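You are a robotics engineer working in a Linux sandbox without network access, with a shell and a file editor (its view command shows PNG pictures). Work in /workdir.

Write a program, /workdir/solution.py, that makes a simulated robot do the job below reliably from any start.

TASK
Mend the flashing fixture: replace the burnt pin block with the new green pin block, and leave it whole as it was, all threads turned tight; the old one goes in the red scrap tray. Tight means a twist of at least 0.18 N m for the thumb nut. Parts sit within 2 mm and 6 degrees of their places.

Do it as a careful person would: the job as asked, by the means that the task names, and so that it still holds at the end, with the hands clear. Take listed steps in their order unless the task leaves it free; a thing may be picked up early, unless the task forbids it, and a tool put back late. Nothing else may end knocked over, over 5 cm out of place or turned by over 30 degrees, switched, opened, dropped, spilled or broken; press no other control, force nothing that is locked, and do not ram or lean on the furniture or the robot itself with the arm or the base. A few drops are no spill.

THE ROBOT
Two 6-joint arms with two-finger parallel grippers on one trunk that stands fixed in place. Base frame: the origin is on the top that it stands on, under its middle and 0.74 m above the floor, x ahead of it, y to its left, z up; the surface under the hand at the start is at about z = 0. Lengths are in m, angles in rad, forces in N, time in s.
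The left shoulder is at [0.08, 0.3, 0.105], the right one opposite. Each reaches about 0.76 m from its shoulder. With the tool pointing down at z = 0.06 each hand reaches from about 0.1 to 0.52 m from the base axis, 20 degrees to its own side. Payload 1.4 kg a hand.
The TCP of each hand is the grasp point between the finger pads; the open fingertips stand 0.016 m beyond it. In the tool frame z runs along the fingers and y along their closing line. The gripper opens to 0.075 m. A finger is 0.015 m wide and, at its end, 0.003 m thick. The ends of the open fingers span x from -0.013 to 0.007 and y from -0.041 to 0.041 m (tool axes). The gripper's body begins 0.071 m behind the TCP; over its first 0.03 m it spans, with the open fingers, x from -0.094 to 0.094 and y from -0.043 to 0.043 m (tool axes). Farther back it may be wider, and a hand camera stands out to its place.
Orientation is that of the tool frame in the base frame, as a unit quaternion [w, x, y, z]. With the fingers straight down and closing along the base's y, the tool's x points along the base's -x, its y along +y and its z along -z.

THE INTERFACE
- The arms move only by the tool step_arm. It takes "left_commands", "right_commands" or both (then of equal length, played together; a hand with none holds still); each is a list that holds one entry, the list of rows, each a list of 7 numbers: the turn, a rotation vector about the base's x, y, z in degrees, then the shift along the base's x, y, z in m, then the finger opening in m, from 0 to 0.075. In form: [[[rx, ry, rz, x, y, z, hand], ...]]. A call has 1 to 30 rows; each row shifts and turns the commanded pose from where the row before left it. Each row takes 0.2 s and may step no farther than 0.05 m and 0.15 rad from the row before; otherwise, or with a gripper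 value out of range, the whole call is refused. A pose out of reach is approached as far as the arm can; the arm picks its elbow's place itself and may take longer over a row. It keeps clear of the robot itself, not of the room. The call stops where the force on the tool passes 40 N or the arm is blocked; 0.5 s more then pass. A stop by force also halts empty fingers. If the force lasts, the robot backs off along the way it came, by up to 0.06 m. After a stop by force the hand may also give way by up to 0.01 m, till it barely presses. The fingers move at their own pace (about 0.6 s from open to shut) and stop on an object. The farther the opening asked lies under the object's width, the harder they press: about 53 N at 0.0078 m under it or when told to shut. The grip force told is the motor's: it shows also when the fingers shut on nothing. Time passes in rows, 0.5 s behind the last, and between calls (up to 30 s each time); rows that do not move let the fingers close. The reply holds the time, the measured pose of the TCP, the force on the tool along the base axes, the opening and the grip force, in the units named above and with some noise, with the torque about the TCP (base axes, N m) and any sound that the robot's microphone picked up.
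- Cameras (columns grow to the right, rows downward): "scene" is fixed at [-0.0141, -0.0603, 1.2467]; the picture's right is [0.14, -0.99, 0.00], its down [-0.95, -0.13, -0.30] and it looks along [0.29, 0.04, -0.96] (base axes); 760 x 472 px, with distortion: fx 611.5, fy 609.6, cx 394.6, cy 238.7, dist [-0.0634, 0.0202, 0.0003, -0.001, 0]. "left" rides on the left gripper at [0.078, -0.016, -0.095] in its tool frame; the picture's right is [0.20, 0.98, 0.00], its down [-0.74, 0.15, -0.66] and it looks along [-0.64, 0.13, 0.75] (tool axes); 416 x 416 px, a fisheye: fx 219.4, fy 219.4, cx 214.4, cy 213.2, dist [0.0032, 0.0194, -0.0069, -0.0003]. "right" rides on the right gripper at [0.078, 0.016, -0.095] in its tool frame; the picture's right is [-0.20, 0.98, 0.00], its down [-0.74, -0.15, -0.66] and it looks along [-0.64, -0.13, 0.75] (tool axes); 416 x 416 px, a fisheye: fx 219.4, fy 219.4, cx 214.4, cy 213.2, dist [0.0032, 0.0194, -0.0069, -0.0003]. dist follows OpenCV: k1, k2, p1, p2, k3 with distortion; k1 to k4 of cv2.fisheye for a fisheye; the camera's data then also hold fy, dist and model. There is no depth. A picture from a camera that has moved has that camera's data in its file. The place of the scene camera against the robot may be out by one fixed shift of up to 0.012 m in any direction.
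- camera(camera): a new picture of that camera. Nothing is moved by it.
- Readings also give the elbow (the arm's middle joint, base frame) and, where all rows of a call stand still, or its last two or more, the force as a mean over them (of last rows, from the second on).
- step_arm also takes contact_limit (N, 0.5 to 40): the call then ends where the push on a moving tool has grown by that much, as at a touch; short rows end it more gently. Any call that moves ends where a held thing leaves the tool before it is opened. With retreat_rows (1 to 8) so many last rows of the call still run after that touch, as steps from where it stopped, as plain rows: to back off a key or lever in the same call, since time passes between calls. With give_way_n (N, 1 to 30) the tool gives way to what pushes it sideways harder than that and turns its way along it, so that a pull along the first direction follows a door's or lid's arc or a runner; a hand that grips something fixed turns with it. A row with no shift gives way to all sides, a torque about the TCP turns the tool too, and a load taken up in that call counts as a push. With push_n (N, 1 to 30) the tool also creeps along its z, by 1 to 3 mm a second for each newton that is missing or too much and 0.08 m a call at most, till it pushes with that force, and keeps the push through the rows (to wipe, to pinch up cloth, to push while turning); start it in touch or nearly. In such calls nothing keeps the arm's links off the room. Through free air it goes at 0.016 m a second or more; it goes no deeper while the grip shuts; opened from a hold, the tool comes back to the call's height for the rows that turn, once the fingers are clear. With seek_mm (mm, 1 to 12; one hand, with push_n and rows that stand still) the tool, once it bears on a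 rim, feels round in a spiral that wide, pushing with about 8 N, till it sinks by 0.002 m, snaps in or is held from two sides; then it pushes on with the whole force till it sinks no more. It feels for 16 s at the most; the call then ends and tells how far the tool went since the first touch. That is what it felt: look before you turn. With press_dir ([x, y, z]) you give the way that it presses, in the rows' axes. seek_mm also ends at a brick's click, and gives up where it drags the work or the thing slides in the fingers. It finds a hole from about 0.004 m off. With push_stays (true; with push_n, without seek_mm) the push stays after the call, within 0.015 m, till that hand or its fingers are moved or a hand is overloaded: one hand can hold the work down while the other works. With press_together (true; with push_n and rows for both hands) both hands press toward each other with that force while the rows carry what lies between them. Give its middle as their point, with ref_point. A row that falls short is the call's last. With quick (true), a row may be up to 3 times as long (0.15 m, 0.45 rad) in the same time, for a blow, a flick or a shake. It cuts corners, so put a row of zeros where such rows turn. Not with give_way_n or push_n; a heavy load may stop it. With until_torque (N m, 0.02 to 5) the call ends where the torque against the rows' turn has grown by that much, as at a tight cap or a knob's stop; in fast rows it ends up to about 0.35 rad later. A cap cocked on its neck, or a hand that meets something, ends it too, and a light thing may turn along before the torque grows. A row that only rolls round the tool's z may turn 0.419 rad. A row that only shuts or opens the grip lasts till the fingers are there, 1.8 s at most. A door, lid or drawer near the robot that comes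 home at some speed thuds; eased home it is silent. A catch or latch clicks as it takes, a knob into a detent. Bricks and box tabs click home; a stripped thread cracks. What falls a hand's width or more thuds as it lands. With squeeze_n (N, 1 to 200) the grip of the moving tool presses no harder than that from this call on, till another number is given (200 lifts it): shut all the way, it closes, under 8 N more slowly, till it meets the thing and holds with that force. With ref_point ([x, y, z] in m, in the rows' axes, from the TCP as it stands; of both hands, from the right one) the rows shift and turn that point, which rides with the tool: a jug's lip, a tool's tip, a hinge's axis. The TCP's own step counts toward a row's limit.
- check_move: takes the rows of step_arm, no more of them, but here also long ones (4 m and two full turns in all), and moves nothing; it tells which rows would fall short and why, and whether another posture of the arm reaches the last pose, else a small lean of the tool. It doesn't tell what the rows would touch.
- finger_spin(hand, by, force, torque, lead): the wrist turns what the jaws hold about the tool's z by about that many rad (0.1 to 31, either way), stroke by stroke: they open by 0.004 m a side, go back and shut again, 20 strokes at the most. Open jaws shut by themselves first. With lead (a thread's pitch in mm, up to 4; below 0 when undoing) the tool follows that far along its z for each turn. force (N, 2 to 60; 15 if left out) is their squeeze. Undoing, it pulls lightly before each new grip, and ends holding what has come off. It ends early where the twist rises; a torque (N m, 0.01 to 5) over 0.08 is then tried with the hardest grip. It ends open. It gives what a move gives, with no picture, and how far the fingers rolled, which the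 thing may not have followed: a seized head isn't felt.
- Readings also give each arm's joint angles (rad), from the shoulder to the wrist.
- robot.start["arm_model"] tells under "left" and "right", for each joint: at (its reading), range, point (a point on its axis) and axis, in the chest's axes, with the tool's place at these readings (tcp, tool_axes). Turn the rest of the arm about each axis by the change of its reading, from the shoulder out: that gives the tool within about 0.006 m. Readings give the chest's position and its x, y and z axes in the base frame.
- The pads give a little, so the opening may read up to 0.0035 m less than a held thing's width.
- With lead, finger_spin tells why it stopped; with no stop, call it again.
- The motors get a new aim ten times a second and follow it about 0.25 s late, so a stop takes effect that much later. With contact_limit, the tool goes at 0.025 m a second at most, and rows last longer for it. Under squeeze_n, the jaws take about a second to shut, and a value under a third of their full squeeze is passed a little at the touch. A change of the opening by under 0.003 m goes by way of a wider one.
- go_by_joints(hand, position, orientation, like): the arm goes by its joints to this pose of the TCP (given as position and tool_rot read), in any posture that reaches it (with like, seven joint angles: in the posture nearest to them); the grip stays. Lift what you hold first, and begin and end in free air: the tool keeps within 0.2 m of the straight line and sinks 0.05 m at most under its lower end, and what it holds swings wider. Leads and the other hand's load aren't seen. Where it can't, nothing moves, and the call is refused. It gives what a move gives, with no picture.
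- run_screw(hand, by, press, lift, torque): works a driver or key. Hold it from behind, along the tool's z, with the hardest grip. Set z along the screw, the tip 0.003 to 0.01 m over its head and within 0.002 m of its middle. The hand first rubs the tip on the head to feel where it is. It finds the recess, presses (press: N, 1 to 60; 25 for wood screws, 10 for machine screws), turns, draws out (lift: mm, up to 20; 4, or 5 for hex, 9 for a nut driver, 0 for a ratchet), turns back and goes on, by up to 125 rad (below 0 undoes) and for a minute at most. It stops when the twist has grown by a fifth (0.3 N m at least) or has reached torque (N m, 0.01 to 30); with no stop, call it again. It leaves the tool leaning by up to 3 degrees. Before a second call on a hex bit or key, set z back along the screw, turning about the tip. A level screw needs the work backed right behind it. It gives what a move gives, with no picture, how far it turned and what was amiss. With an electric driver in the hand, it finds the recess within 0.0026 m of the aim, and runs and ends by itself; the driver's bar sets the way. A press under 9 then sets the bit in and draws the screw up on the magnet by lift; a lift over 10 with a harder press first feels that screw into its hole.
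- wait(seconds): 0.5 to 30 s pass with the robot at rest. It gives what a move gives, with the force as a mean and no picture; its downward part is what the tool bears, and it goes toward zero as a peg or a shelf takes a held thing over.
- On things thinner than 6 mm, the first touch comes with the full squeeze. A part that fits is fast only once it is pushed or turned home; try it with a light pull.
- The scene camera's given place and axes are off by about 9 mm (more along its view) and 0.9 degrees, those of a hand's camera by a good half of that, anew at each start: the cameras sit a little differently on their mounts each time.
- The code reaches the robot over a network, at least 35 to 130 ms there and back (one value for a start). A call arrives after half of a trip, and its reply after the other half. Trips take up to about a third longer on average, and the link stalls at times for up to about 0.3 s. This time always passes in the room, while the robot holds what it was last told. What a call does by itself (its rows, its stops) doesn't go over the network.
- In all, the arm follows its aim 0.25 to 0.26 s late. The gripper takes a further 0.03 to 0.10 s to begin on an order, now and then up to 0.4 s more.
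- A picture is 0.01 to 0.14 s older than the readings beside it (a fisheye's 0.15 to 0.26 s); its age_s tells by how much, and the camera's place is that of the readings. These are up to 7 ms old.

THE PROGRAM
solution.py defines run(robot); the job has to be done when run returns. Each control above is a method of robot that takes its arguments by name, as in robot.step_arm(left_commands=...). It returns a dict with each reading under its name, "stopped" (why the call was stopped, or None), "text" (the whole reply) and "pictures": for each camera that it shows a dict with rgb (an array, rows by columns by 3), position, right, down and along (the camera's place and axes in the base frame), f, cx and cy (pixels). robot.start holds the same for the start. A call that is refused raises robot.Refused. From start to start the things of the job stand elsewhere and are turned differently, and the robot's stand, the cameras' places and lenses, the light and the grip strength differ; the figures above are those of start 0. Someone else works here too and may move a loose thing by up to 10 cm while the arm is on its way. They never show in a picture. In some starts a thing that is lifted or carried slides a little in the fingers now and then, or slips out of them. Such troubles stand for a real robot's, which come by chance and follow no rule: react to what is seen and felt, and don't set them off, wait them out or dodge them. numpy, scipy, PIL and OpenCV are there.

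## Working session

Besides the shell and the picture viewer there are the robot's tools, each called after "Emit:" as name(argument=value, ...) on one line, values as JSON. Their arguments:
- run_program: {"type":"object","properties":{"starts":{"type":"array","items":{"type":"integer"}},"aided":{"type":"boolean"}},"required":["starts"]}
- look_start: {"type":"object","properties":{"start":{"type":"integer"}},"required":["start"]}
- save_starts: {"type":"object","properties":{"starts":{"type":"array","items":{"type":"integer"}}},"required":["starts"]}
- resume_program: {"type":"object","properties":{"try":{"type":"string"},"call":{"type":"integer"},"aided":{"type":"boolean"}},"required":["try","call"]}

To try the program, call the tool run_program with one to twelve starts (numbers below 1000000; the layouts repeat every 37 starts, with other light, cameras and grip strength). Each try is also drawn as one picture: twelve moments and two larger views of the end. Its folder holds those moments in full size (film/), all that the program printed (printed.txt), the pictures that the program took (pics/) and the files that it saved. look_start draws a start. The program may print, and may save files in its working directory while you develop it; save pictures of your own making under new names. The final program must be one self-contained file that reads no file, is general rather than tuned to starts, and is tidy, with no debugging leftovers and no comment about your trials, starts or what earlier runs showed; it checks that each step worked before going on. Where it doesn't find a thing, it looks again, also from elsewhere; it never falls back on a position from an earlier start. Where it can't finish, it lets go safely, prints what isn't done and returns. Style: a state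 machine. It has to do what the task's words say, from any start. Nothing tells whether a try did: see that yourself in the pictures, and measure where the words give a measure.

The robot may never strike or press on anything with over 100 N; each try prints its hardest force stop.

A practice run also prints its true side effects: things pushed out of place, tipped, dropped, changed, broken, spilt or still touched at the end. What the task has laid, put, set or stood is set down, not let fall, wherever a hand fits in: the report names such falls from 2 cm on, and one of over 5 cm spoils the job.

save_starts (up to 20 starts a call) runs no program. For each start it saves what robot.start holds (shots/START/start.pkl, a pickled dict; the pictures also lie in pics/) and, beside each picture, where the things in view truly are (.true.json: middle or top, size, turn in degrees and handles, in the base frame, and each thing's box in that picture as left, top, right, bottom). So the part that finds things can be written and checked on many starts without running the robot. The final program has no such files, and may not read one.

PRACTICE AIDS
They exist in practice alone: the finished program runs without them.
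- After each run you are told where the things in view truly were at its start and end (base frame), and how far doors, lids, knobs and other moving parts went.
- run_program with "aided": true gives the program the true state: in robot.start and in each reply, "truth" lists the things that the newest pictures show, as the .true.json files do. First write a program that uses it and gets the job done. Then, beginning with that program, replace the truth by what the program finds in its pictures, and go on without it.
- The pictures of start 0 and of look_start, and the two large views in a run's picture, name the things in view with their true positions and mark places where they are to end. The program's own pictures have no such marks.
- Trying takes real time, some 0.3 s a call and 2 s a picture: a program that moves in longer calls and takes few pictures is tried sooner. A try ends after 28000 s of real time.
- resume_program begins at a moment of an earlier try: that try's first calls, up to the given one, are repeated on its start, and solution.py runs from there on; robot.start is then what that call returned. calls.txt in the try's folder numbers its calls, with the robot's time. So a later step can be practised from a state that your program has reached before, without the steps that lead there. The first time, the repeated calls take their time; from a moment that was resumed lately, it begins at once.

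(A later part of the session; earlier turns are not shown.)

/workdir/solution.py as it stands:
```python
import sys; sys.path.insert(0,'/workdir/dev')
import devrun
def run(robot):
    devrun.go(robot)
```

View /workdir/v/a.png

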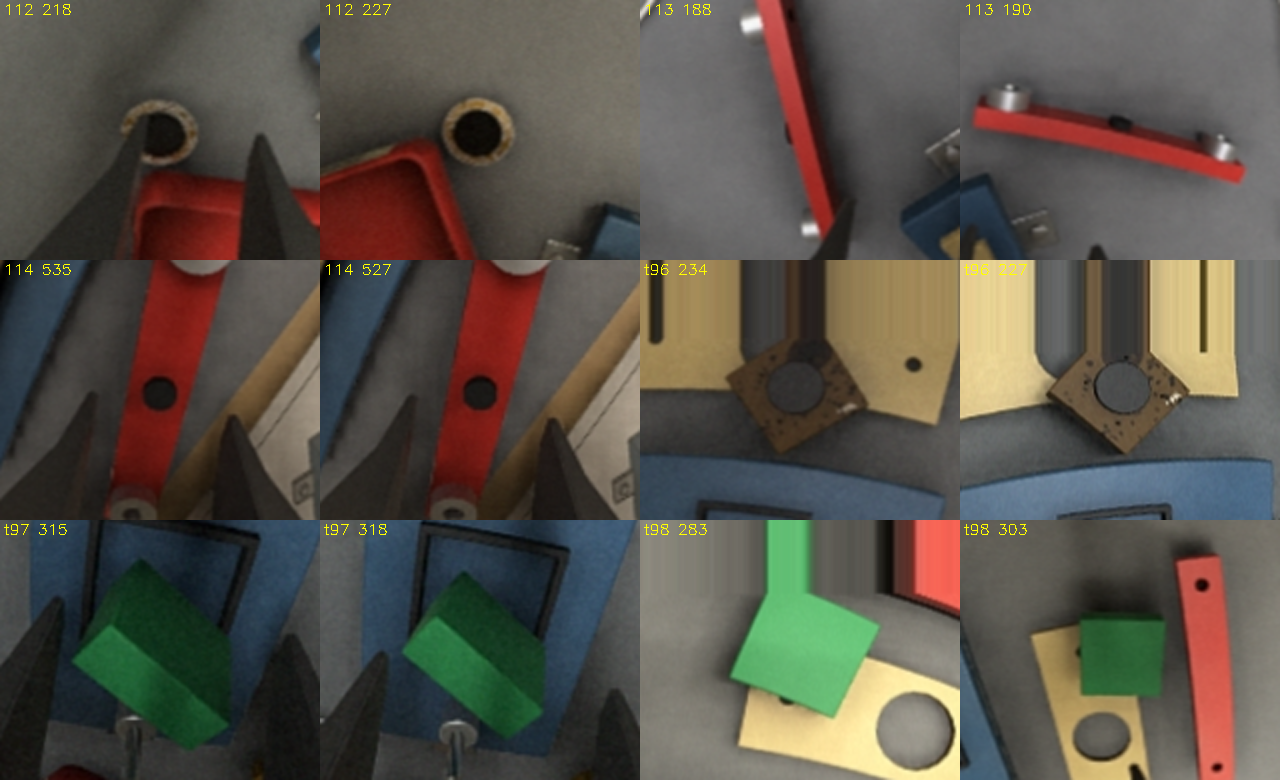

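```bash
cd /workdir; ls; ls dev dev/src; wc -l dev/src/*; cat dev/cfg.json; cat dev/build.sh; cat dev/head.txt
```

```text
crop.py
dev
mont.py
pics
pp.sh
runs
shots
solution.py
start0
v
dev:
__pycache__
bd.py
bd2.py
bd3.py
bd4.py
bd5.py
bd6.py
build.sh
cfg.json
core.py
devrun.py
drops.py
ed.py
ex1.py
ex2.py
ex3.py
ex4.py
ex5.py
ex6.py
fing.pkl
harness.py
head.txt
kin.pkl
lg.py
lib.py
lv.py
m1.py
m2.py
m3.py
old
p12.pkl
pm.py
psim.py
pv.py
r1.py
r2.py
r3.py
rob.py
rp.py
solution_v1.py
src
src_bak1
src_bak2
src_bak3
src_bak4
src_bak5
src_bak6
src_bak7
sv.py
t1.py
t10.py
t11.py
t12.py
t13.py
t14.py
t15.py
t16.py
t17.py
t18.py
t19.py
t2.py
t20.py
t21.py
t22.py
t23.py
t24.py
t25.py
t26.py
t3.py
t4.py
t5.py
t6.py
t7.py
t8.py
t9.py
vis.py
wrapper.py

dev/src:
a_geometry.py
b_shapes.py
c_pictures.py
d_arm.py
e_bench.py
f_plan.py
g_job.py
   99 dev/src/a_geometry.py
  182 dev/src/b_shapes.py
  328 dev/src/c_pictures.py
  381 dev/src/d_arm.py
  335 dev/src/e_bench.py
  103 dev/src/f_plan.py
  480 dev/src/g_job.py
 1908 total
{"drops":{"block":0.55,"plate":0.5,"board":0.5,"bridge":0.5,"nut":0.0},"stop":"(job.bench.scrapped and job.bench.bridge.seated) or sum(n for p,n in job.troubles.items())>=22 or max(job.troubles.values(),default=0)>=7 or max(job.visits.values())>=12"}
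#!/bin/bash
cat /workdir/dev/head.txt /workdir/dev/src/*.py > /workdir/solution.py
python3 -m pyflakes /workdir/solution.py 2>/dev/null; python3 -c "import ast;ast.parse(open('/workdir/solution.py').read())" && wc -l /workdir/solution.py
"""Mend the flashing fixture: swap the burnt pin block for the green one.

The two thumb nuts come off, then the bridge, the reference board and the nest plate, and each is
parked on bare mat. The burnt block goes in the scrap tray and the green one takes its place. The
stack goes back as it was, and the nuts are run down and tightened.

The arms' readings lie millimetres and degrees from the truth, so each hand finds its place by
fitting the outlines of known shapes to its camera's pictures. The state machine is the class Job.
"""
```

```bash
cd /workdir; cat dev/src/a_geometry.py dev/src/b_shapes.py
```

```text
from collections import Counter, namedtuple
from contextlib import suppress

import cv2
import numpy as np
from scipy.ndimage import gaussian_filter1d
from scipy.spatial.transform import Rotation

# ---------------------------------------------------------------- geometry

DOWN = np.diag([-1.0, 1.0, -1.0])  # tool pointing down, closing along y
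UP = np.array([0.0, 0.0, 1.0])
DEG = np.pi / 180


class Trouble(Exception):
    """A step did not come out as it should."""


def rot(vector):
    return Rotation.from_rotvec(vector).as_matrix()


def rotvec(matrix):
    return Rotation.from_matrix(matrix).as_rotvec()


def rot_z(angle):
    return rot(UP * angle)


def pose(position=(0, 0, 0), turn=None):
    result = np.eye(4)
    result[:3, 3] = position
    if turn is not None:
        result[:3, :3] = turn
    return result


def flat_pose(x, y, z=0.0, yaw=0.0):
    return pose((x, y, z), rot_z(yaw))


def inv(frame):
    return pose(-frame[:3, :3].T @ frame[:3, 3], frame[:3, :3].T)


def apply(frame, points):
    return np.asarray(points) @ frame[:3, :3].T + frame[:3, 3]


def moved(frame, step):
    """The frame shifted by step[:3] and turned about its own origin by step[3:]."""
    return pose(frame[:3, 3] + step[:3], rot(step[3:]) @ frame[:3, :3])


def raised(frame, height):
    return pose(UP * height) @ frame


def gap(goal, frame):
    """The step that takes frame to goal."""
    return np.r_[goal[:3, 3] - frame[:3, 3], rotvec(goal[:3, :3] @ frame[:3, :3].T)]


def yaw_of(frame):
    return np.arctan2(frame[1, 0] - frame[0, 1], frame[0, 0] + frame[1, 1])


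def tilt_of(frame):
    return np.arccos(np.clip(frame[2, 2], -1, 1))


def levelled(frame, z):
    return flat_pose(frame[0, 3], frame[1, 3], z, yaw_of(frame))


def wrap(angle, period=2 * np.pi):
    return (angle + period / 2) % period - period / 2


def norm(vectors):
    return np.linalg.norm(vectors, axis=-1)


def unit(vectors):
    return vectors / (norm(vectors)[..., None] + 1e-12)


def squared_up(matrix):
    u, _, vt = np.linalg.svd(matrix)
    return u @ vt


def spread(*sigmas):
    """Covariance of a step, from three shifts in mm and three turns in degrees."""
    return np.diag((np.array(sigmas) * np.repeat([1e-3, DEG], 3)) ** 2)


# ---------------------------------------------------------------- shapes

class Box:
    """An upright box in a part's frame. Its edges are looked for only if it has a hue."""

    def __init__(self, hue, half, z0, z1, at=(0, 0), bevel=0.0, spacing=0.002):
        self.hue, self.bevel = hue, bevel
        self.lo = np.array([at[0] - half[0], at[1] - half[1], z0])
        self.hi = np.array([at[0] + half[0], at[1] + half[1], z1])
        axes, rows = np.eye(3), []
        for k in range(3):
            i, j = (k + 1) % 3, (k + 2) % 3
            count = max(2, round((self.hi[k] - self.lo[k]) / spacing))
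            for si, sj in ((-1, -1), (-1, 1), (1, -1), (1, 1)):
                corner = np.where(axes[i] * si + axes[j] * sj > 0, self.hi, self.lo)
                for t in np.arange(1, count) / count:
                    point = corner + axes[k] * t * (self.hi[k] - self.lo[k])
                    rows.append((point, axes[k], axes[i] * si, axes[j] * sj))
        self.samples = [np.array(column) for column in zip(*rows)]

    def edges(self, eye):
        return facing_edges(eye, *self.samples, self.bevel)

    def hides(self, eye, points, grow):
        way = points - eye
        way[np.abs(way) < 1e-9] = 1e-9
        a, b = (self.lo - grow - eye) / way, (self.hi + grow - eye) / way
        enter, leave = np.minimum(a, b).max(1), np.maximum(a, b).min(1)
        return (enter < leave) & (enter < 1) & (leave > 0)

    def distance(self, points):
        return norm(np.maximum(np.maximum(self.lo - points, points - self.hi), 0))


class Tub(Box):
    """A box that is open at the top."""

    def __init__(self, hue, half, height, wall):
        super().__init__(hue, (half, half), 0, height, bevel=wall)
        self.walls = [Box(None, np.roll((wall / 2, half), k), 0, height, np.roll((side * (half - wall / 2), 0), k))
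                      for k in (0, 1) for side in (-1, 1)]

    def hides(self, eye, points, grow):
        return np.any([wall.hides(eye, points, grow) for wall in self.walls], axis=0)

    def distance(self, points):
        return np.min([wall.distance(points) for wall in self.walls], axis=0)


class Cylinder:
    """An upright cylinder in a part's frame."""

    def __init__(self, hue, radius, z0, z1, at=(0, 0)):
        self.hue, self.radius, self.z0, self.z1 = hue, radius, z0, z1
        self.at = np.array([at[0], at[1], 0.0])
        out = circle(max(12, int(2 * np.pi * radius / 0.0015)))
        ring, ups = self.at + out * radius, np.tile(UP, (len(out), 1))
        out = np.vstack([out, out])
        self.samples = [np.vstack([ring + UP * z1, ring + UP * z0]), np.cross(UP, out), out,
                        np.vstack([ups, -ups])]

    def edges(self, eye):
        found = [facing_edges(eye, *self.samples, 0.0)]
        side = (eye - self.at)[:2]
        heights = np.arange(self.z0 + 0.001, self.z1 - 0.0005, 0.002)
        if norm(side) > 2 * self.radius:
            for sign in (-1, 1):
                angle = np.arctan2(side[1], side[0]) + sign * np.arccos(self.radius / norm(side))
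                out = np.tile([np.cos(angle), np.sin(angle), 0], (len(heights), 1))
                found.append((self.at + out * self.radius + np.outer(heights, UP),
                              np.tile(UP, (len(heights), 1)), out, np.ones(len(heights), bool)))
        return [np.concatenate(column) for column in zip(*found)]

    def hides(self, eye, points, grow):
        way, eye = points - eye, eye - self.at
        way[np.abs(way) < 1e-9] = 1e-9
        a, b = (self.z0 - grow - eye[2]) / way[:, 2], (self.z1 + grow - eye[2]) / way[:, 2]
        enter, leave = np.maximum(np.minimum(a, b), 0), np.minimum(np.maximum(a, b), 1)
        nearest = np.clip(-(way[:, :2] @ eye[:2]) / (way[:, :2] ** 2).sum(1), enter, leave)
        return (enter < leave) & (norm(eye[:2] + nearest[:, None] * way[:, :2]) < self.radius + grow)

    def distance(self, points):
        return np.hypot(np.maximum(norm((points - self.at)[:, :2]) - self.radius, 0),
                        np.maximum(np.maximum(self.z0 - points[:, 2], points[:, 2] - self.z1), 0))


class Turned:
    """A solid that lies at some frame within the part's."""

    def __init__(self, solid, frame):
        self.solid, self.frame, self.back, self.hue = solid, frame, inv(frame), solid.hue
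        self.samples = [apply(frame, solid.samples[0])]

    def edges(self, eye):
        points, along, out, rim = self.solid.edges(apply(self.back, eye))
        return apply(self.frame, points), along @ self.back[:3, :3], out @ self.back[:3, :3], rim

    def hides(self, eye, points, grow):
        return self.solid.hides(apply(self.back, eye), apply(self.back, points), grow)

    def distance(self, points):
        return self.solid.distance(apply(self.back, points))


def circle(count):
    angles = np.linspace(0, 2 * np.pi, count, endpoint=False)
    return np.column_stack([np.cos(angles), np.sin(angles), np.zeros(count)])


def facing_edges(eye, points, along, face_a, face_b, bevel):
    """Edge points that face the eye: place, direction, outward normal, whether on the outline."""
    view = unit(eye - points)
    a, b = (view * face_a).sum(1), (view * face_b).sum(1)
    out = unit(np.cross(along, view))
    out *= np.sign((out * (face_a + face_b)).sum(1))[:, None]
    rim = (a > 0) != (b > 0)
    keep = rim | ((a > 0.15) & (b > 0.15))
    points = points + bevel * (np.where(rim[:, None], out, unit(face_a + face_b)) - face_a - face_b)
    return points[keep], along[keep], out[keep], rim[keep]


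# Each shape is a list of solids around its own foot, the one that is easiest to spot first.
# The fixture's long side runs along y.
STUD_Y, STUD_SHOULDER, STUD_TOP = 0.056, 0.057, 0.071
BASE = [Box("blue", (0.045, 0.08), 0, 0.018, bevel=0.0015), Box(None, (0.012, 0.102), 0, 0.004),
        Box("not blue", (0.0248, 0.0248), 0.018, 0.022),
        *(Cylinder(hue, radius, z0, z1, (0, y)) for y in (-STUD_Y, STUD_Y) for hue, radius, z0, z1 in
          ((None, 0.008, 0.018, 0.03), ("not blue", 0.008, 0.0339, 0.034), (None, 0.003, 0.034, STUD_TOP)))]
PLATE = [Box("tan", (0.025, 0.072), 0, 0.006)]
BRIDGE = [Box("red", (0.011, 0.07), 0.0093, 0.019, bevel=0.0005),
          *(Box(None, (0.01, 0.003), 0, 0.008, (0, y)) for y in (-0.066, 0.066))]
NUT, NUT_COLLAR = [Cylinder("brass", 0.0128, 0.004, 0.014)], Cylinder("brass", 0.0065, 0, 0.003)
BOARD_DISC = 0.0028
BOARD = [Box("tape", (0.0075, 0.0033), 0.003, 0.008, (0.0012, 0.0105), spacing=0.001),
         Cylinder("white", 0.0175, 0.0027, BOARD_DISC),
         Box(None, (0.0075, 0.0102), 0.003, 0.008, (0.001, -0.003)), Cylinder(None, 0.0045, 0.003, 0.007, (-0.0105, 0))]
NEW_BLOCK = [Box("green", (0.021, 0.021), 0, 0.015)]
OLD_BLOCK = [Box("brown", (0.021, 0.021), 0, 0.015)]
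TRAY = [Tub("red", 0.055, 0.028, 0.003)]
POSTS = np.array([[0.02, 0.0], [0.08, 0.3], [0.08, -0.3]])  # the scene camera's pole and the shoulders

# A finger in the tool frame: z, x of its far edge, its thickness. The near edge is straight.
FINGER = np.array([[0.016, -0.0057, 0.0026], [0.0, -0.0202, 0.0055], [-0.012, -0.0312, 0.0077],
                   [-0.025, -0.0429, 0.0132], [-0.05, -0.0655, 0.0237], [-0.06, -0.074, 0.026]])
FINGER_NEAR = 0.0057
FINGER_TIP = 0.016
FINGER_REACH = 0.017  # from the TCP to where the fingertips touch


def finger_edges(z, opening, side):
    """Points at heights z on a finger's outer, near and far edge."""
    far, thick = (np.interp(-z, -FINGER[:, 0], FINGER[:, k]) for k in (1, 2))
    slope = np.clip(0.002 - z, 0, None) * 0.062
    near = np.full(len(z), FINGER_NEAR)
    return [np.column_stack([x, side * (opening / 2 + y), z])
            for x, y in ((near, thick), (near, slope), (far, slope))]


def hand_points(opening):
    """Points in the tool frame that enclose the fingers, the gripper's body and its camera."""
    heights = np.arange(FINGER_REACH, -0.06, -0.004)
    points = []
    for side in (-1, 1):
        outer, near, _ = finger_edges(heights, opening, side)
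        back = np.interp(heights, (-0.044, FINGER_REACH), (-0.094, -0.008))
        for edge in (outer, near):
            points += [edge + np.outer(share * (back - FINGER_NEAR), (1, 0, 0)) for share in (0, 0.5, 1)]
        points.append([[x, side * y, z] for x, y, z in ((-0.094, 0.05, -0.071), (0.01, 0.05, -0.071),
                                                        (0.1, 0.03, -0.075), (0.1, 0.03, -0.11))])
    return np.vstack(points)


def shape_points(shape):
    return np.vstack([solid.samples[0][::2] for solid in shape])


def clearance(points, parts):
    """The least distance between the points and the parts, given as (shape, frame)."""
    return min((solid.distance(apply(inv(frame), points)).min(initial=1)
                for shape, frame in parts for solid in shape), default=1)
```

```bash
cd /workdir; cat dev/src/e_bench.py
```

```text
# ---------------------------------------------------------------- the bench

UPRIGHT, ON_SIDE, OVERTURNED = range(3)


class Thing:
    """Something on the bench, and its frame as last seen."""

    def __init__(self, name, shape, period):
        self.name, self.frame, self.seated, self.lie = name, None, False, UPRIGHT
        self.misses = []  # places where a close look did not find it
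        self.reshape(shape, period)

    def reshape(self, shape, period):
        self.shape, self.points = shape, shape_points(shape)
        self.period = period * DEG  # the turn after which it looks the same; 0 if it is round
        self.size = np.ptp(self.points, axis=0)
        self.top = self.points[:, 2].max()


# A way to take a part: the tool's frame in the part's, the width there and the opening to come down with.
# Grips that differ only in their lean are of one kind. A makeshift serves only to move it to a free spot.
Grip = namedtuple("Grip", "tool width opening kind makeshift")
Kind = namedtuple("Kind", "place turn")


def grips(places, width, opening, turns, leans=(0,), makeshift=False):
    """Grips with the fingertips at each of the places, and the tool turned and leaning by these degrees."""
    return [Grip(tool_at(place + UP * FINGER_NEAR * abs(np.sin(lean * DEG)), turn * DEG, lean * DEG)
                 @ pose(-UP * FINGER_REACH), width, opening, Kind(place, turn), makeshift)
            for place in places for turn in turns for lean in leans]


class Part(Thing):
    """A piece of the fixture.

    seat is its foot in the fixture's frame, entry the foot's height where it first meets the fixture,
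    twist the degrees by which it may sit askew between the fingers.
    """

    def __init__(self, name, shape, period, seat, entry, ways, squeeze=40, twist=0.5):
        super().__init__(name, shape, period)
        self.seat, self.entry, self.grips, self.squeeze, self.twist = pose(seat), entry, ways, squeeze, twist
        self.spot = None  # a place on the mat that is kept free for it
        self.tight = True  # only a nut can be loose


class Nut(Part):
    """A thumb nut. Its seat is where the thread begins; screwed home, its foot is at HOME."""

    HOME, PITCH, WIDTH = 0.059, 0.001, 0.0256

    # The upright nut's frame within that of each way to lie.
    LIES = [np.eye(4), pose((-0.009, 0, WIDTH / 2), rot([0, np.pi / 2, 0])), pose(UP * 0.014, rot([0, np.pi, 0]))]

    def __init__(self, name, y):
        super().__init__(name, NUT, 0, (0, y, 0.065), STUD_TOP, [])
        self.lay(UPRIGHT)

    def lay(self, lie):
        """Take it to lie this way. If it has tumbled, the grips that lean serve to tip it."""
        self.lie, width = lie, (self.WIDTH, 0.046)
        self.reshape([Turned(solid, self.LIES[lie]) for solid in NUT + [NUT_COLLAR] * (lie == ON_SIDE)],
                     360 * (lie == ON_SIDE))
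        if lie == UPRIGHT:
            self.grips = grips([(0, 0, 0.006)], *width, range(0, 360, 30))
        elif lie == ON_SIDE:
            self.grips = (grips([(0, 0, 0.007)], *width, [0], [-37])
                          + grips([(0, 0, 0.008)], *width, (0, 180), makeshift=True))
        else:
            self.grips = (grips([(0, 0, 0.002)], *width, range(0, 360, 90), [-35])
                          + grips([(0, 0, 0.003)], *width, range(0, 360, 30), makeshift=True))

    def tip(self, grip):
        """Take it to lie a quarter turn nearer upright; returns its new frame within the old."""
        change = flat_pose(0, 0, 0, grip.kind.turn * DEG) @ self.LIES[self.lie] @ inv(self.LIES[self.lie - 1])
        self.lay(self.lie - 1)
        return change


class Bench:
    """What lies where. The fixture as the scene camera sees it anchors all frames."""

    LABEL = np.array([[x, y, 0.015] for x in (-0.0175, -0.0165) for y in np.linspace(-0.0155, -0.0095, 7)])
    TRAY_FLOOR = 0.004
    MAT_END = 0.13  # behind the fixture's middle
    LEVELS = (0, 0.018, 0.033, 0.04, 0.059)  # the mat and the tops of base, block, plate and bridge
    # How a thing may lie on the mat, in its seat, and elsewhere on the fixture.
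    LEVEL, FLAT, TILTED = spread(6, 6, 1.5, 1, 1, 15), spread(2, 2, 0.2, 0.3, 0.3, 15), spread(4, 4, 3, 4, 4, 15)

    def __init__(self):
        block = (90, (0, 0, 0.018), 0.022,
                 grips([(0, 0, 0.0095)], 0.042, 0.062, (0, 90, 180, 270), (0, -10, 10, -20, 20)))
        self.old = Part("burnt pin block", OLD_BLOCK, *block)
        self.new = Part("green pin block", NEW_BLOCK, *block)
        self.plate = Part("nest plate", PLATE, 180, (0, 0, 0.034), STUD_TOP,
                          grips([(0, 0, 0.0008)], 0.05, 0.07, (90, 270), (0, -6, 6))
                          + grips([(x, 0, 0.0008) for x in (-0.021, 0.021)], 0.008, 0.024, (90, 270), makeshift=True))
        self.board = Part("reference board", BOARD, 360, (0, 0, 0.037), 0.04,
                          grips([(-0.003, 0, 0.0037)], 0.023, 0.05, (90, 270), (0, -4, 4))
                          + grips([(0, 0, 0.0008)], 0.035, 0.046, range(0, 360, 30), makeshift=True),
                          squeeze=20, twist=3)
        self.bridge = Part("red bridge", BRIDGE, 180, (0, 0, 0.04), STUD_TOP,
                           grips([(0, 0, 0.008)], 0.022, 0.042, (90, 270), (0, -8, 8))
                           + grips([(0, y, 0.008) for y in (-0.05, 0.05)], 0.022, 0.034, (90, 270), makeshift=True))
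        self.nuts = [Nut("left thumb nut", STUD_Y), Nut("right thumb nut", -STUD_Y)]
        self.base, self.tray = Thing("base", BASE, 180), Thing("scrap tray", TRAY, 90)
        self.stack = [self.plate, self.board, self.bridge, *self.nuts]  # over the pin block, from the bottom up
        self.scrapped = self.label_read = False
        self.bare = np.zeros(BENCH_CELLS.shape[:2], bool)

    def seat_of(self, part):
        return self.base.frame @ part.seat

    def goals(self, part):
        """The frames that the part may end in; none while it lies tumbled."""
        if part.lie != UPRIGHT:
            return []
        frame = raised(self.tray.frame, self.TRAY_FLOOR) if part is self.old else self.seat_of(part)
        turns = range(0, 360, 30) if part is self.old or part in self.nuts else [0]
        return [frame @ flat_pose(0, 0, 0, turn * DEG) for turn in turns]

    def due(self):
        """The parts that still need work, in order: down to the burnt block, then up again."""
        if self.old.seated or self.at_seat(self.old, self.old.frame):
            return [part for part in self.stack[::-1] if self.on_fixture(part.frame)] + [self.old]
        return [self.old] * (not self.scrapped) + [part for part in (self.new, *self.stack)
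                                                   if not (part.seated and part.tight)]

    def things(self, *but):
        """All that is known to lie about, as (shape, frame)."""
        return [(thing.shape, thing.frame) for thing in (self.base, self.old, self.new, self.tray, *self.stack)
                if thing.frame is not None and thing not in but]

    def landmarks(self):
        return [self.base] + [part for part in (self.plate, self.bridge) if part.seated]

    def on_fixture(self, frame):
        return (np.abs(apply(inv(self.base.frame), frame[:3, 3])[:2]) < BASE[0].hi[:2]).all()

    def at_seat(self, part, frame):
        """Whether the part, at this frame, lies in its seat or very near it."""
        return norm(gap(frame, self.seat_of(part))[:3]) < 0.008

    def headroom(self, part, frame):
        """How far the part has to be lifted from this frame to come clear."""
        return max(0.012, (part.entry + 0.004 - frame[2, 3]) * self.on_fixture(frame))

    # Finding things in pictures

    def find_fixture(self, picture):
        """Place the assembled fixture; tells whether it was found."""
        places = {part: flat_pose(*part.seat[:2, 3], Nut.HOME if part in self.nuts else part.seat[2, 3])
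                  for part in (self.old, *self.stack)}
        parts = [(BASE, np.eye(4))] + [(part.shape, places[part]) for part in (self.plate, self.bridge, *self.nuts)]
        found = [search(picture, flat_pose(*middle[:2]), parts, 0.024, np.arange(-9, 10, 3) * DEG, grain=0.003)
                 for middle in blobs(picture, "red", 0.055, 8e-4, 6e-3)]
        score, frame = max(found, key=lambda x: x[0], default=(0, None))
        if score < 0.45:
            return False
        fit = Fit(picture, lambda step: inv(picture.camera) @ moved(frame, step),
                  spread(5, 5, 0.01, 0.01, 0.01, 3), parts, reaches=(3, 2, 2))
        self.base.frame = levelled(moved(frame, fit.step), 0)
        for part, place in places.items():
            part.frame, part.seated = self.base.frame @ place, True
        return True

    def fit(self, picture, thing, frame, prior):
        """How well the picture shows the thing near this frame, from 0 to 1, and its frame there."""
        parts, others = [(thing.shape, np.eye(4))], self.things(thing) + picture.carried

        def guess():
            yaws = np.arange(-9, 10, 3) * DEG if thing.period else [0]
            return gap(search(picture, frame, parts, 0.012, yaws, others)[1], frame)

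        fit = best_fit(picture, lambda step: inv(picture.camera) @ moved(frame, step), prior, parts,
                       [(shape, inv(frame) @ at) for shape, at in others], guess)
        return fit.quality * (fit.count >= 20), moved(frame, fit.step)

    def discover(self, picture, thing, level=0.0):
        """Where the thing seems to lie, on the mat or on this level of the fixture; or None."""
        parts, others = [(thing.shape, np.eye(4))], self.things(thing) + picture.carried
        mark = thing.shape[0]
        area = np.prod(np.ptp(mark.samples[0], axis=0)[:2])
        grain = 0.002 if area < 0.0015 else 0.003
        yaws = np.arange(-thing.period / 2, thing.period / 2 + 1e-6, 3.2 * grain / norm(thing.size[:2]))
        last = 0.0 if thing.frame is None else yaw_of(thing.frame)
        farthest = self.base.frame[0, 3] + (0.14 if thing is self.plate else 0.19)  # the wood behind is tan too
        frames = [flat_pose(*middle[:2], level, last)
                  for middle in blobs(picture, mark.hue, level + 0.7 * thing.top, 0.2 * area, 3 * area, others)]
        found = [search(picture, frame, parts, 0.012 + 0.12 * thing.size.max(), yaws, others, grain)
                 for frame in frames
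                 if (self.on_fixture(frame) if level else frame[0, 3] < farthest)]

        def credible(frame):
            eye, points = picture.camera[:3, 3], apply(frame, thing.points)
            shown = picture.sees(picture.where(points)) & ~hidden(eye, points + unit(eye - points) * 0.003, others)
            return (shown.mean() > 0.6 and norm(frame[:3, 3] - eye) < 1.7 * eye[2]
                    and (thing is self.tray or clearance(points.mean(0)[None], others) > 0.003)
                    and all(norm(miss[:2] - frame[:2, 3]) > 0.015 for miss in thing.misses))

        return next((frame for score, frame in sorted(found, key=lambda x: -x[0]) if score > 0.45 and credible(frame)),
                    None)

    def best_place(self, picture, thing):
        """How well and where a loose thing shows: about where it was, or else anywhere."""
        def best_of(frames):
            return max((self.fit(picture, thing, frame, self.TILTED if frame[2, 3] > 0.01 or thing.lie else self.LEVEL)
                        for frame in frames if frame is not None), key=lambda x: x[0], default=(0, None))

        quality, frame = best_of(self.resting(thing))
        if isinstance(thing, Part) and quality and norm(gap(frame, self.seat_of(thing))[:2]) < 0.006:
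            flat, seated = self.fit(picture, thing, levelled(frame, thing.seat[2, 3]), self.FLAT)
            if flat > min(quality - 0.1, 0.75):
                quality, frame = flat, seated
        if quality < 0.85:
            levels = self.LEVELS if thing.frame is not None and thing.frame[2, 3] > 0.01 else [0]
            better, elsewhere = best_of(self.discover(picture, thing, level) for level in levels)
            if better > max(quality + 0.1, 0.68):
                quality, frame = better, elsewhere
                self.label_read &= thing is not self.new
        return quality, frame

    def locate(self, picture, thing):
        """Update where and how a loose thing lies; tells whether it shows."""
        quality, frame = self.best_place(picture, thing)
        if thing in self.nuts and quality < 0.75:
            lie = thing.lie
            thing.lay(UPRIGHT if lie == ON_SIDE else ON_SIDE)
            better, other = self.best_place(picture, thing)
            if better > max(quality + 0.15, 0.7):
                quality, frame = better, other
            else:
                thing.lay(lie)
        if quality < 0.6:
            return False
        thing.frame = frame if frame[2, 3] > 0.01 else levelled(frame, self.floor(thing, frame))
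        if thing is self.new and not self.label_read and norm(picture.camera[:3, 3] - frame[:3, 3]) < 0.22:
            self.read_label(picture)
        if thing is self.old:
            self.scrapped = thing.frame[2, 3] == self.TRAY_FLOOR
        return True

    def floor(self, thing, frame):
        """The height of the tray's floor if the thing lies over it, else that of the mat."""
        if thing is self.tray or self.tray.frame is None:
            return 0.0
        return self.TRAY_FLOOR * (np.abs(apply(inv(self.tray.frame), frame[:3, 3])[:2]) < 0.04).all()

    def resting(self, thing):
        """Frames in which the thing may have come to rest from where it last was."""
        frame = thing.frame
        if frame is None:
            return []
        if thing is self.tray or not self.on_fixture(frame):
            return [levelled(frame, self.floor(thing, frame))]
        seat = levelled(frame, thing.seat[2, 3])
        if norm(gap(seat, self.seat_of(thing))[:2]) > 0.006:
            return [frame]
        return [seat, frame] + [levelled(frame, STUD_SHOULDER)] * (thing is self.plate)

    def shows_seated(self, pictures, part):
        """Whether the pictures agree that the part lies in its seat; one that stands high seems to shift."""
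        fits = [self.fit(picture, part, self.seat_of(part), self.FLAT) for picture in pictures]
        offs = np.array([gap(frame, self.seat_of(part)) for _, frame in fits])
        off = offs.mean(0)
        return (all(picture.oriented and quality > 0.6 for picture, (quality, _) in zip(pictures, fits))
                and norm(np.ptp(offs[:, :2], axis=0)) < 0.0016
                and norm(off[:2]) < 0.002 and (abs(off[5]) < 4 * DEG or not part.period))

    def read_label(self, picture):
        """Turn the green block's frame so that its label lies where the seated block's belongs."""
        frames = [self.new.frame @ flat_pose(0, 0, 0, k * np.pi / 2) for k in range(4)]
        pixels = picture.where(np.array([apply(turned, self.LABEL) for turned in frames]))
        colours = sample(picture.image, pixels).mean(1)
        whiteness = np.where(picture.sees(pixels).all(1), colours[:, 0] / (colours[:, 1] + 0.05), np.nan)
        shown = np.sort(whiteness[~np.isnan(whiteness)])
        if len(shown) >= 3 and shown[-1] > shown[-2] + 0.12:
            self.new.frame, self.label_read = frames[np.nanargmax(whiteness)], True

    # Room on the mat

    def note_mat(self, picture):
        seen, bare = bare_cells(picture, self.things())
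        self.bare[seen] = bare[seen]

    def note_strays(self, picture):
        """Mark where something has come to lie on the mat."""
        self.bare &= ~coloured_cells(picture, self.things() + picture.carried)

    def vacate(self, part):
        """Mark that the part has been lifted from where it lay."""
        if part.frame[2, 3] == 0:
            self.bare |= cv2.dilate(covered_cells([(part.shape, part.frame)]), np.ones((11, 11))) > 0
        part.frame, part.misses = None, []

    def room(self, part):
        """For each cell, how far it lies from all that is in the part's way."""
        taken = self.things(part) + [(other.shape, other.spot) for other in self.stack
                                     if other.spot is not None and other is not part]
        free = cv2.morphologyEx(self.bare.astype(np.uint8), cv2.MORPH_CLOSE, np.ones((2, 2)))
        x = BENCH_CELLS[..., 0]
        free[(covered_cells(taken) > 0) | (x < 0.1) | (x > self.base.frame[0, 3] + self.MAT_END)] = 0
        return cv2.distanceTransform(free, cv2.DIST_L2, 5) * CELL

    @staticmethod
    def room_at(room, points, places, yaw):
        """The least room round these points of a part at each of the places."""
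        points = places[:, None] + apply(flat_pose(0, 0, 0, yaw), points)
        return sample(room, (points - BENCH_CELLS[0, 0])[..., 1::-1] / CELL).min(1)

    def is_free(self, part, spot):
        return self.room_at(self.room(part), part.points, spot[None, :3, 3], yaw_of(spot))[0] > 0.01

    def free_spots(self, part, grip):
        """Frames on bare mat with room for the part and for the hand in this grip, the handiest first."""
        hand = apply(grip.tool, hand_points(grip.opening))
        points = np.vstack([part.points[::3], hand[(hand[:, 2] < 0.012) & (norm(hand[:, :2]) > 0.07)]])
        middle, room, places = self.base.frame[:3, 3], self.room(part), BENCH_CELLS[::7, ::7].reshape(-1, 3)
        places = places[norm(places - middle) < 0.27]
        spots = []
        for turn in np.arange(-180, 180, 30) * DEG:
            yaw = yaw_of(self.base.frame) + turn
            margin = self.room_at(room, points, places, yaw)
            cost = (norm(places - middle) + 8 * np.maximum(0.026 - margin, 0) + 0.015 * abs(turn)
                    + 0.5 * np.maximum(places[:, 0] - middle[0], 0))
            spots += [(cost[k], *places[k, :2], yaw) for k in np.flatnonzero(margin > 0.014)]
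        return [flat_pose(x, y, 0, yaw) for _, x, y, yaw in sorted(spots)]

    def overreach(self, points):
        """How far the points go behind the mat, where the card leans, or towards the robot's own frame."""
        behind = points[:, 0] - self.base.frame[0, 3] - self.MAT_END - 0.7 * points[:, 2]
        return max(0.0, behind.max(), 0.065 - points[:, 0].min(), 0.088 - norm(points[:, None, :2] - POSTS).min())
```

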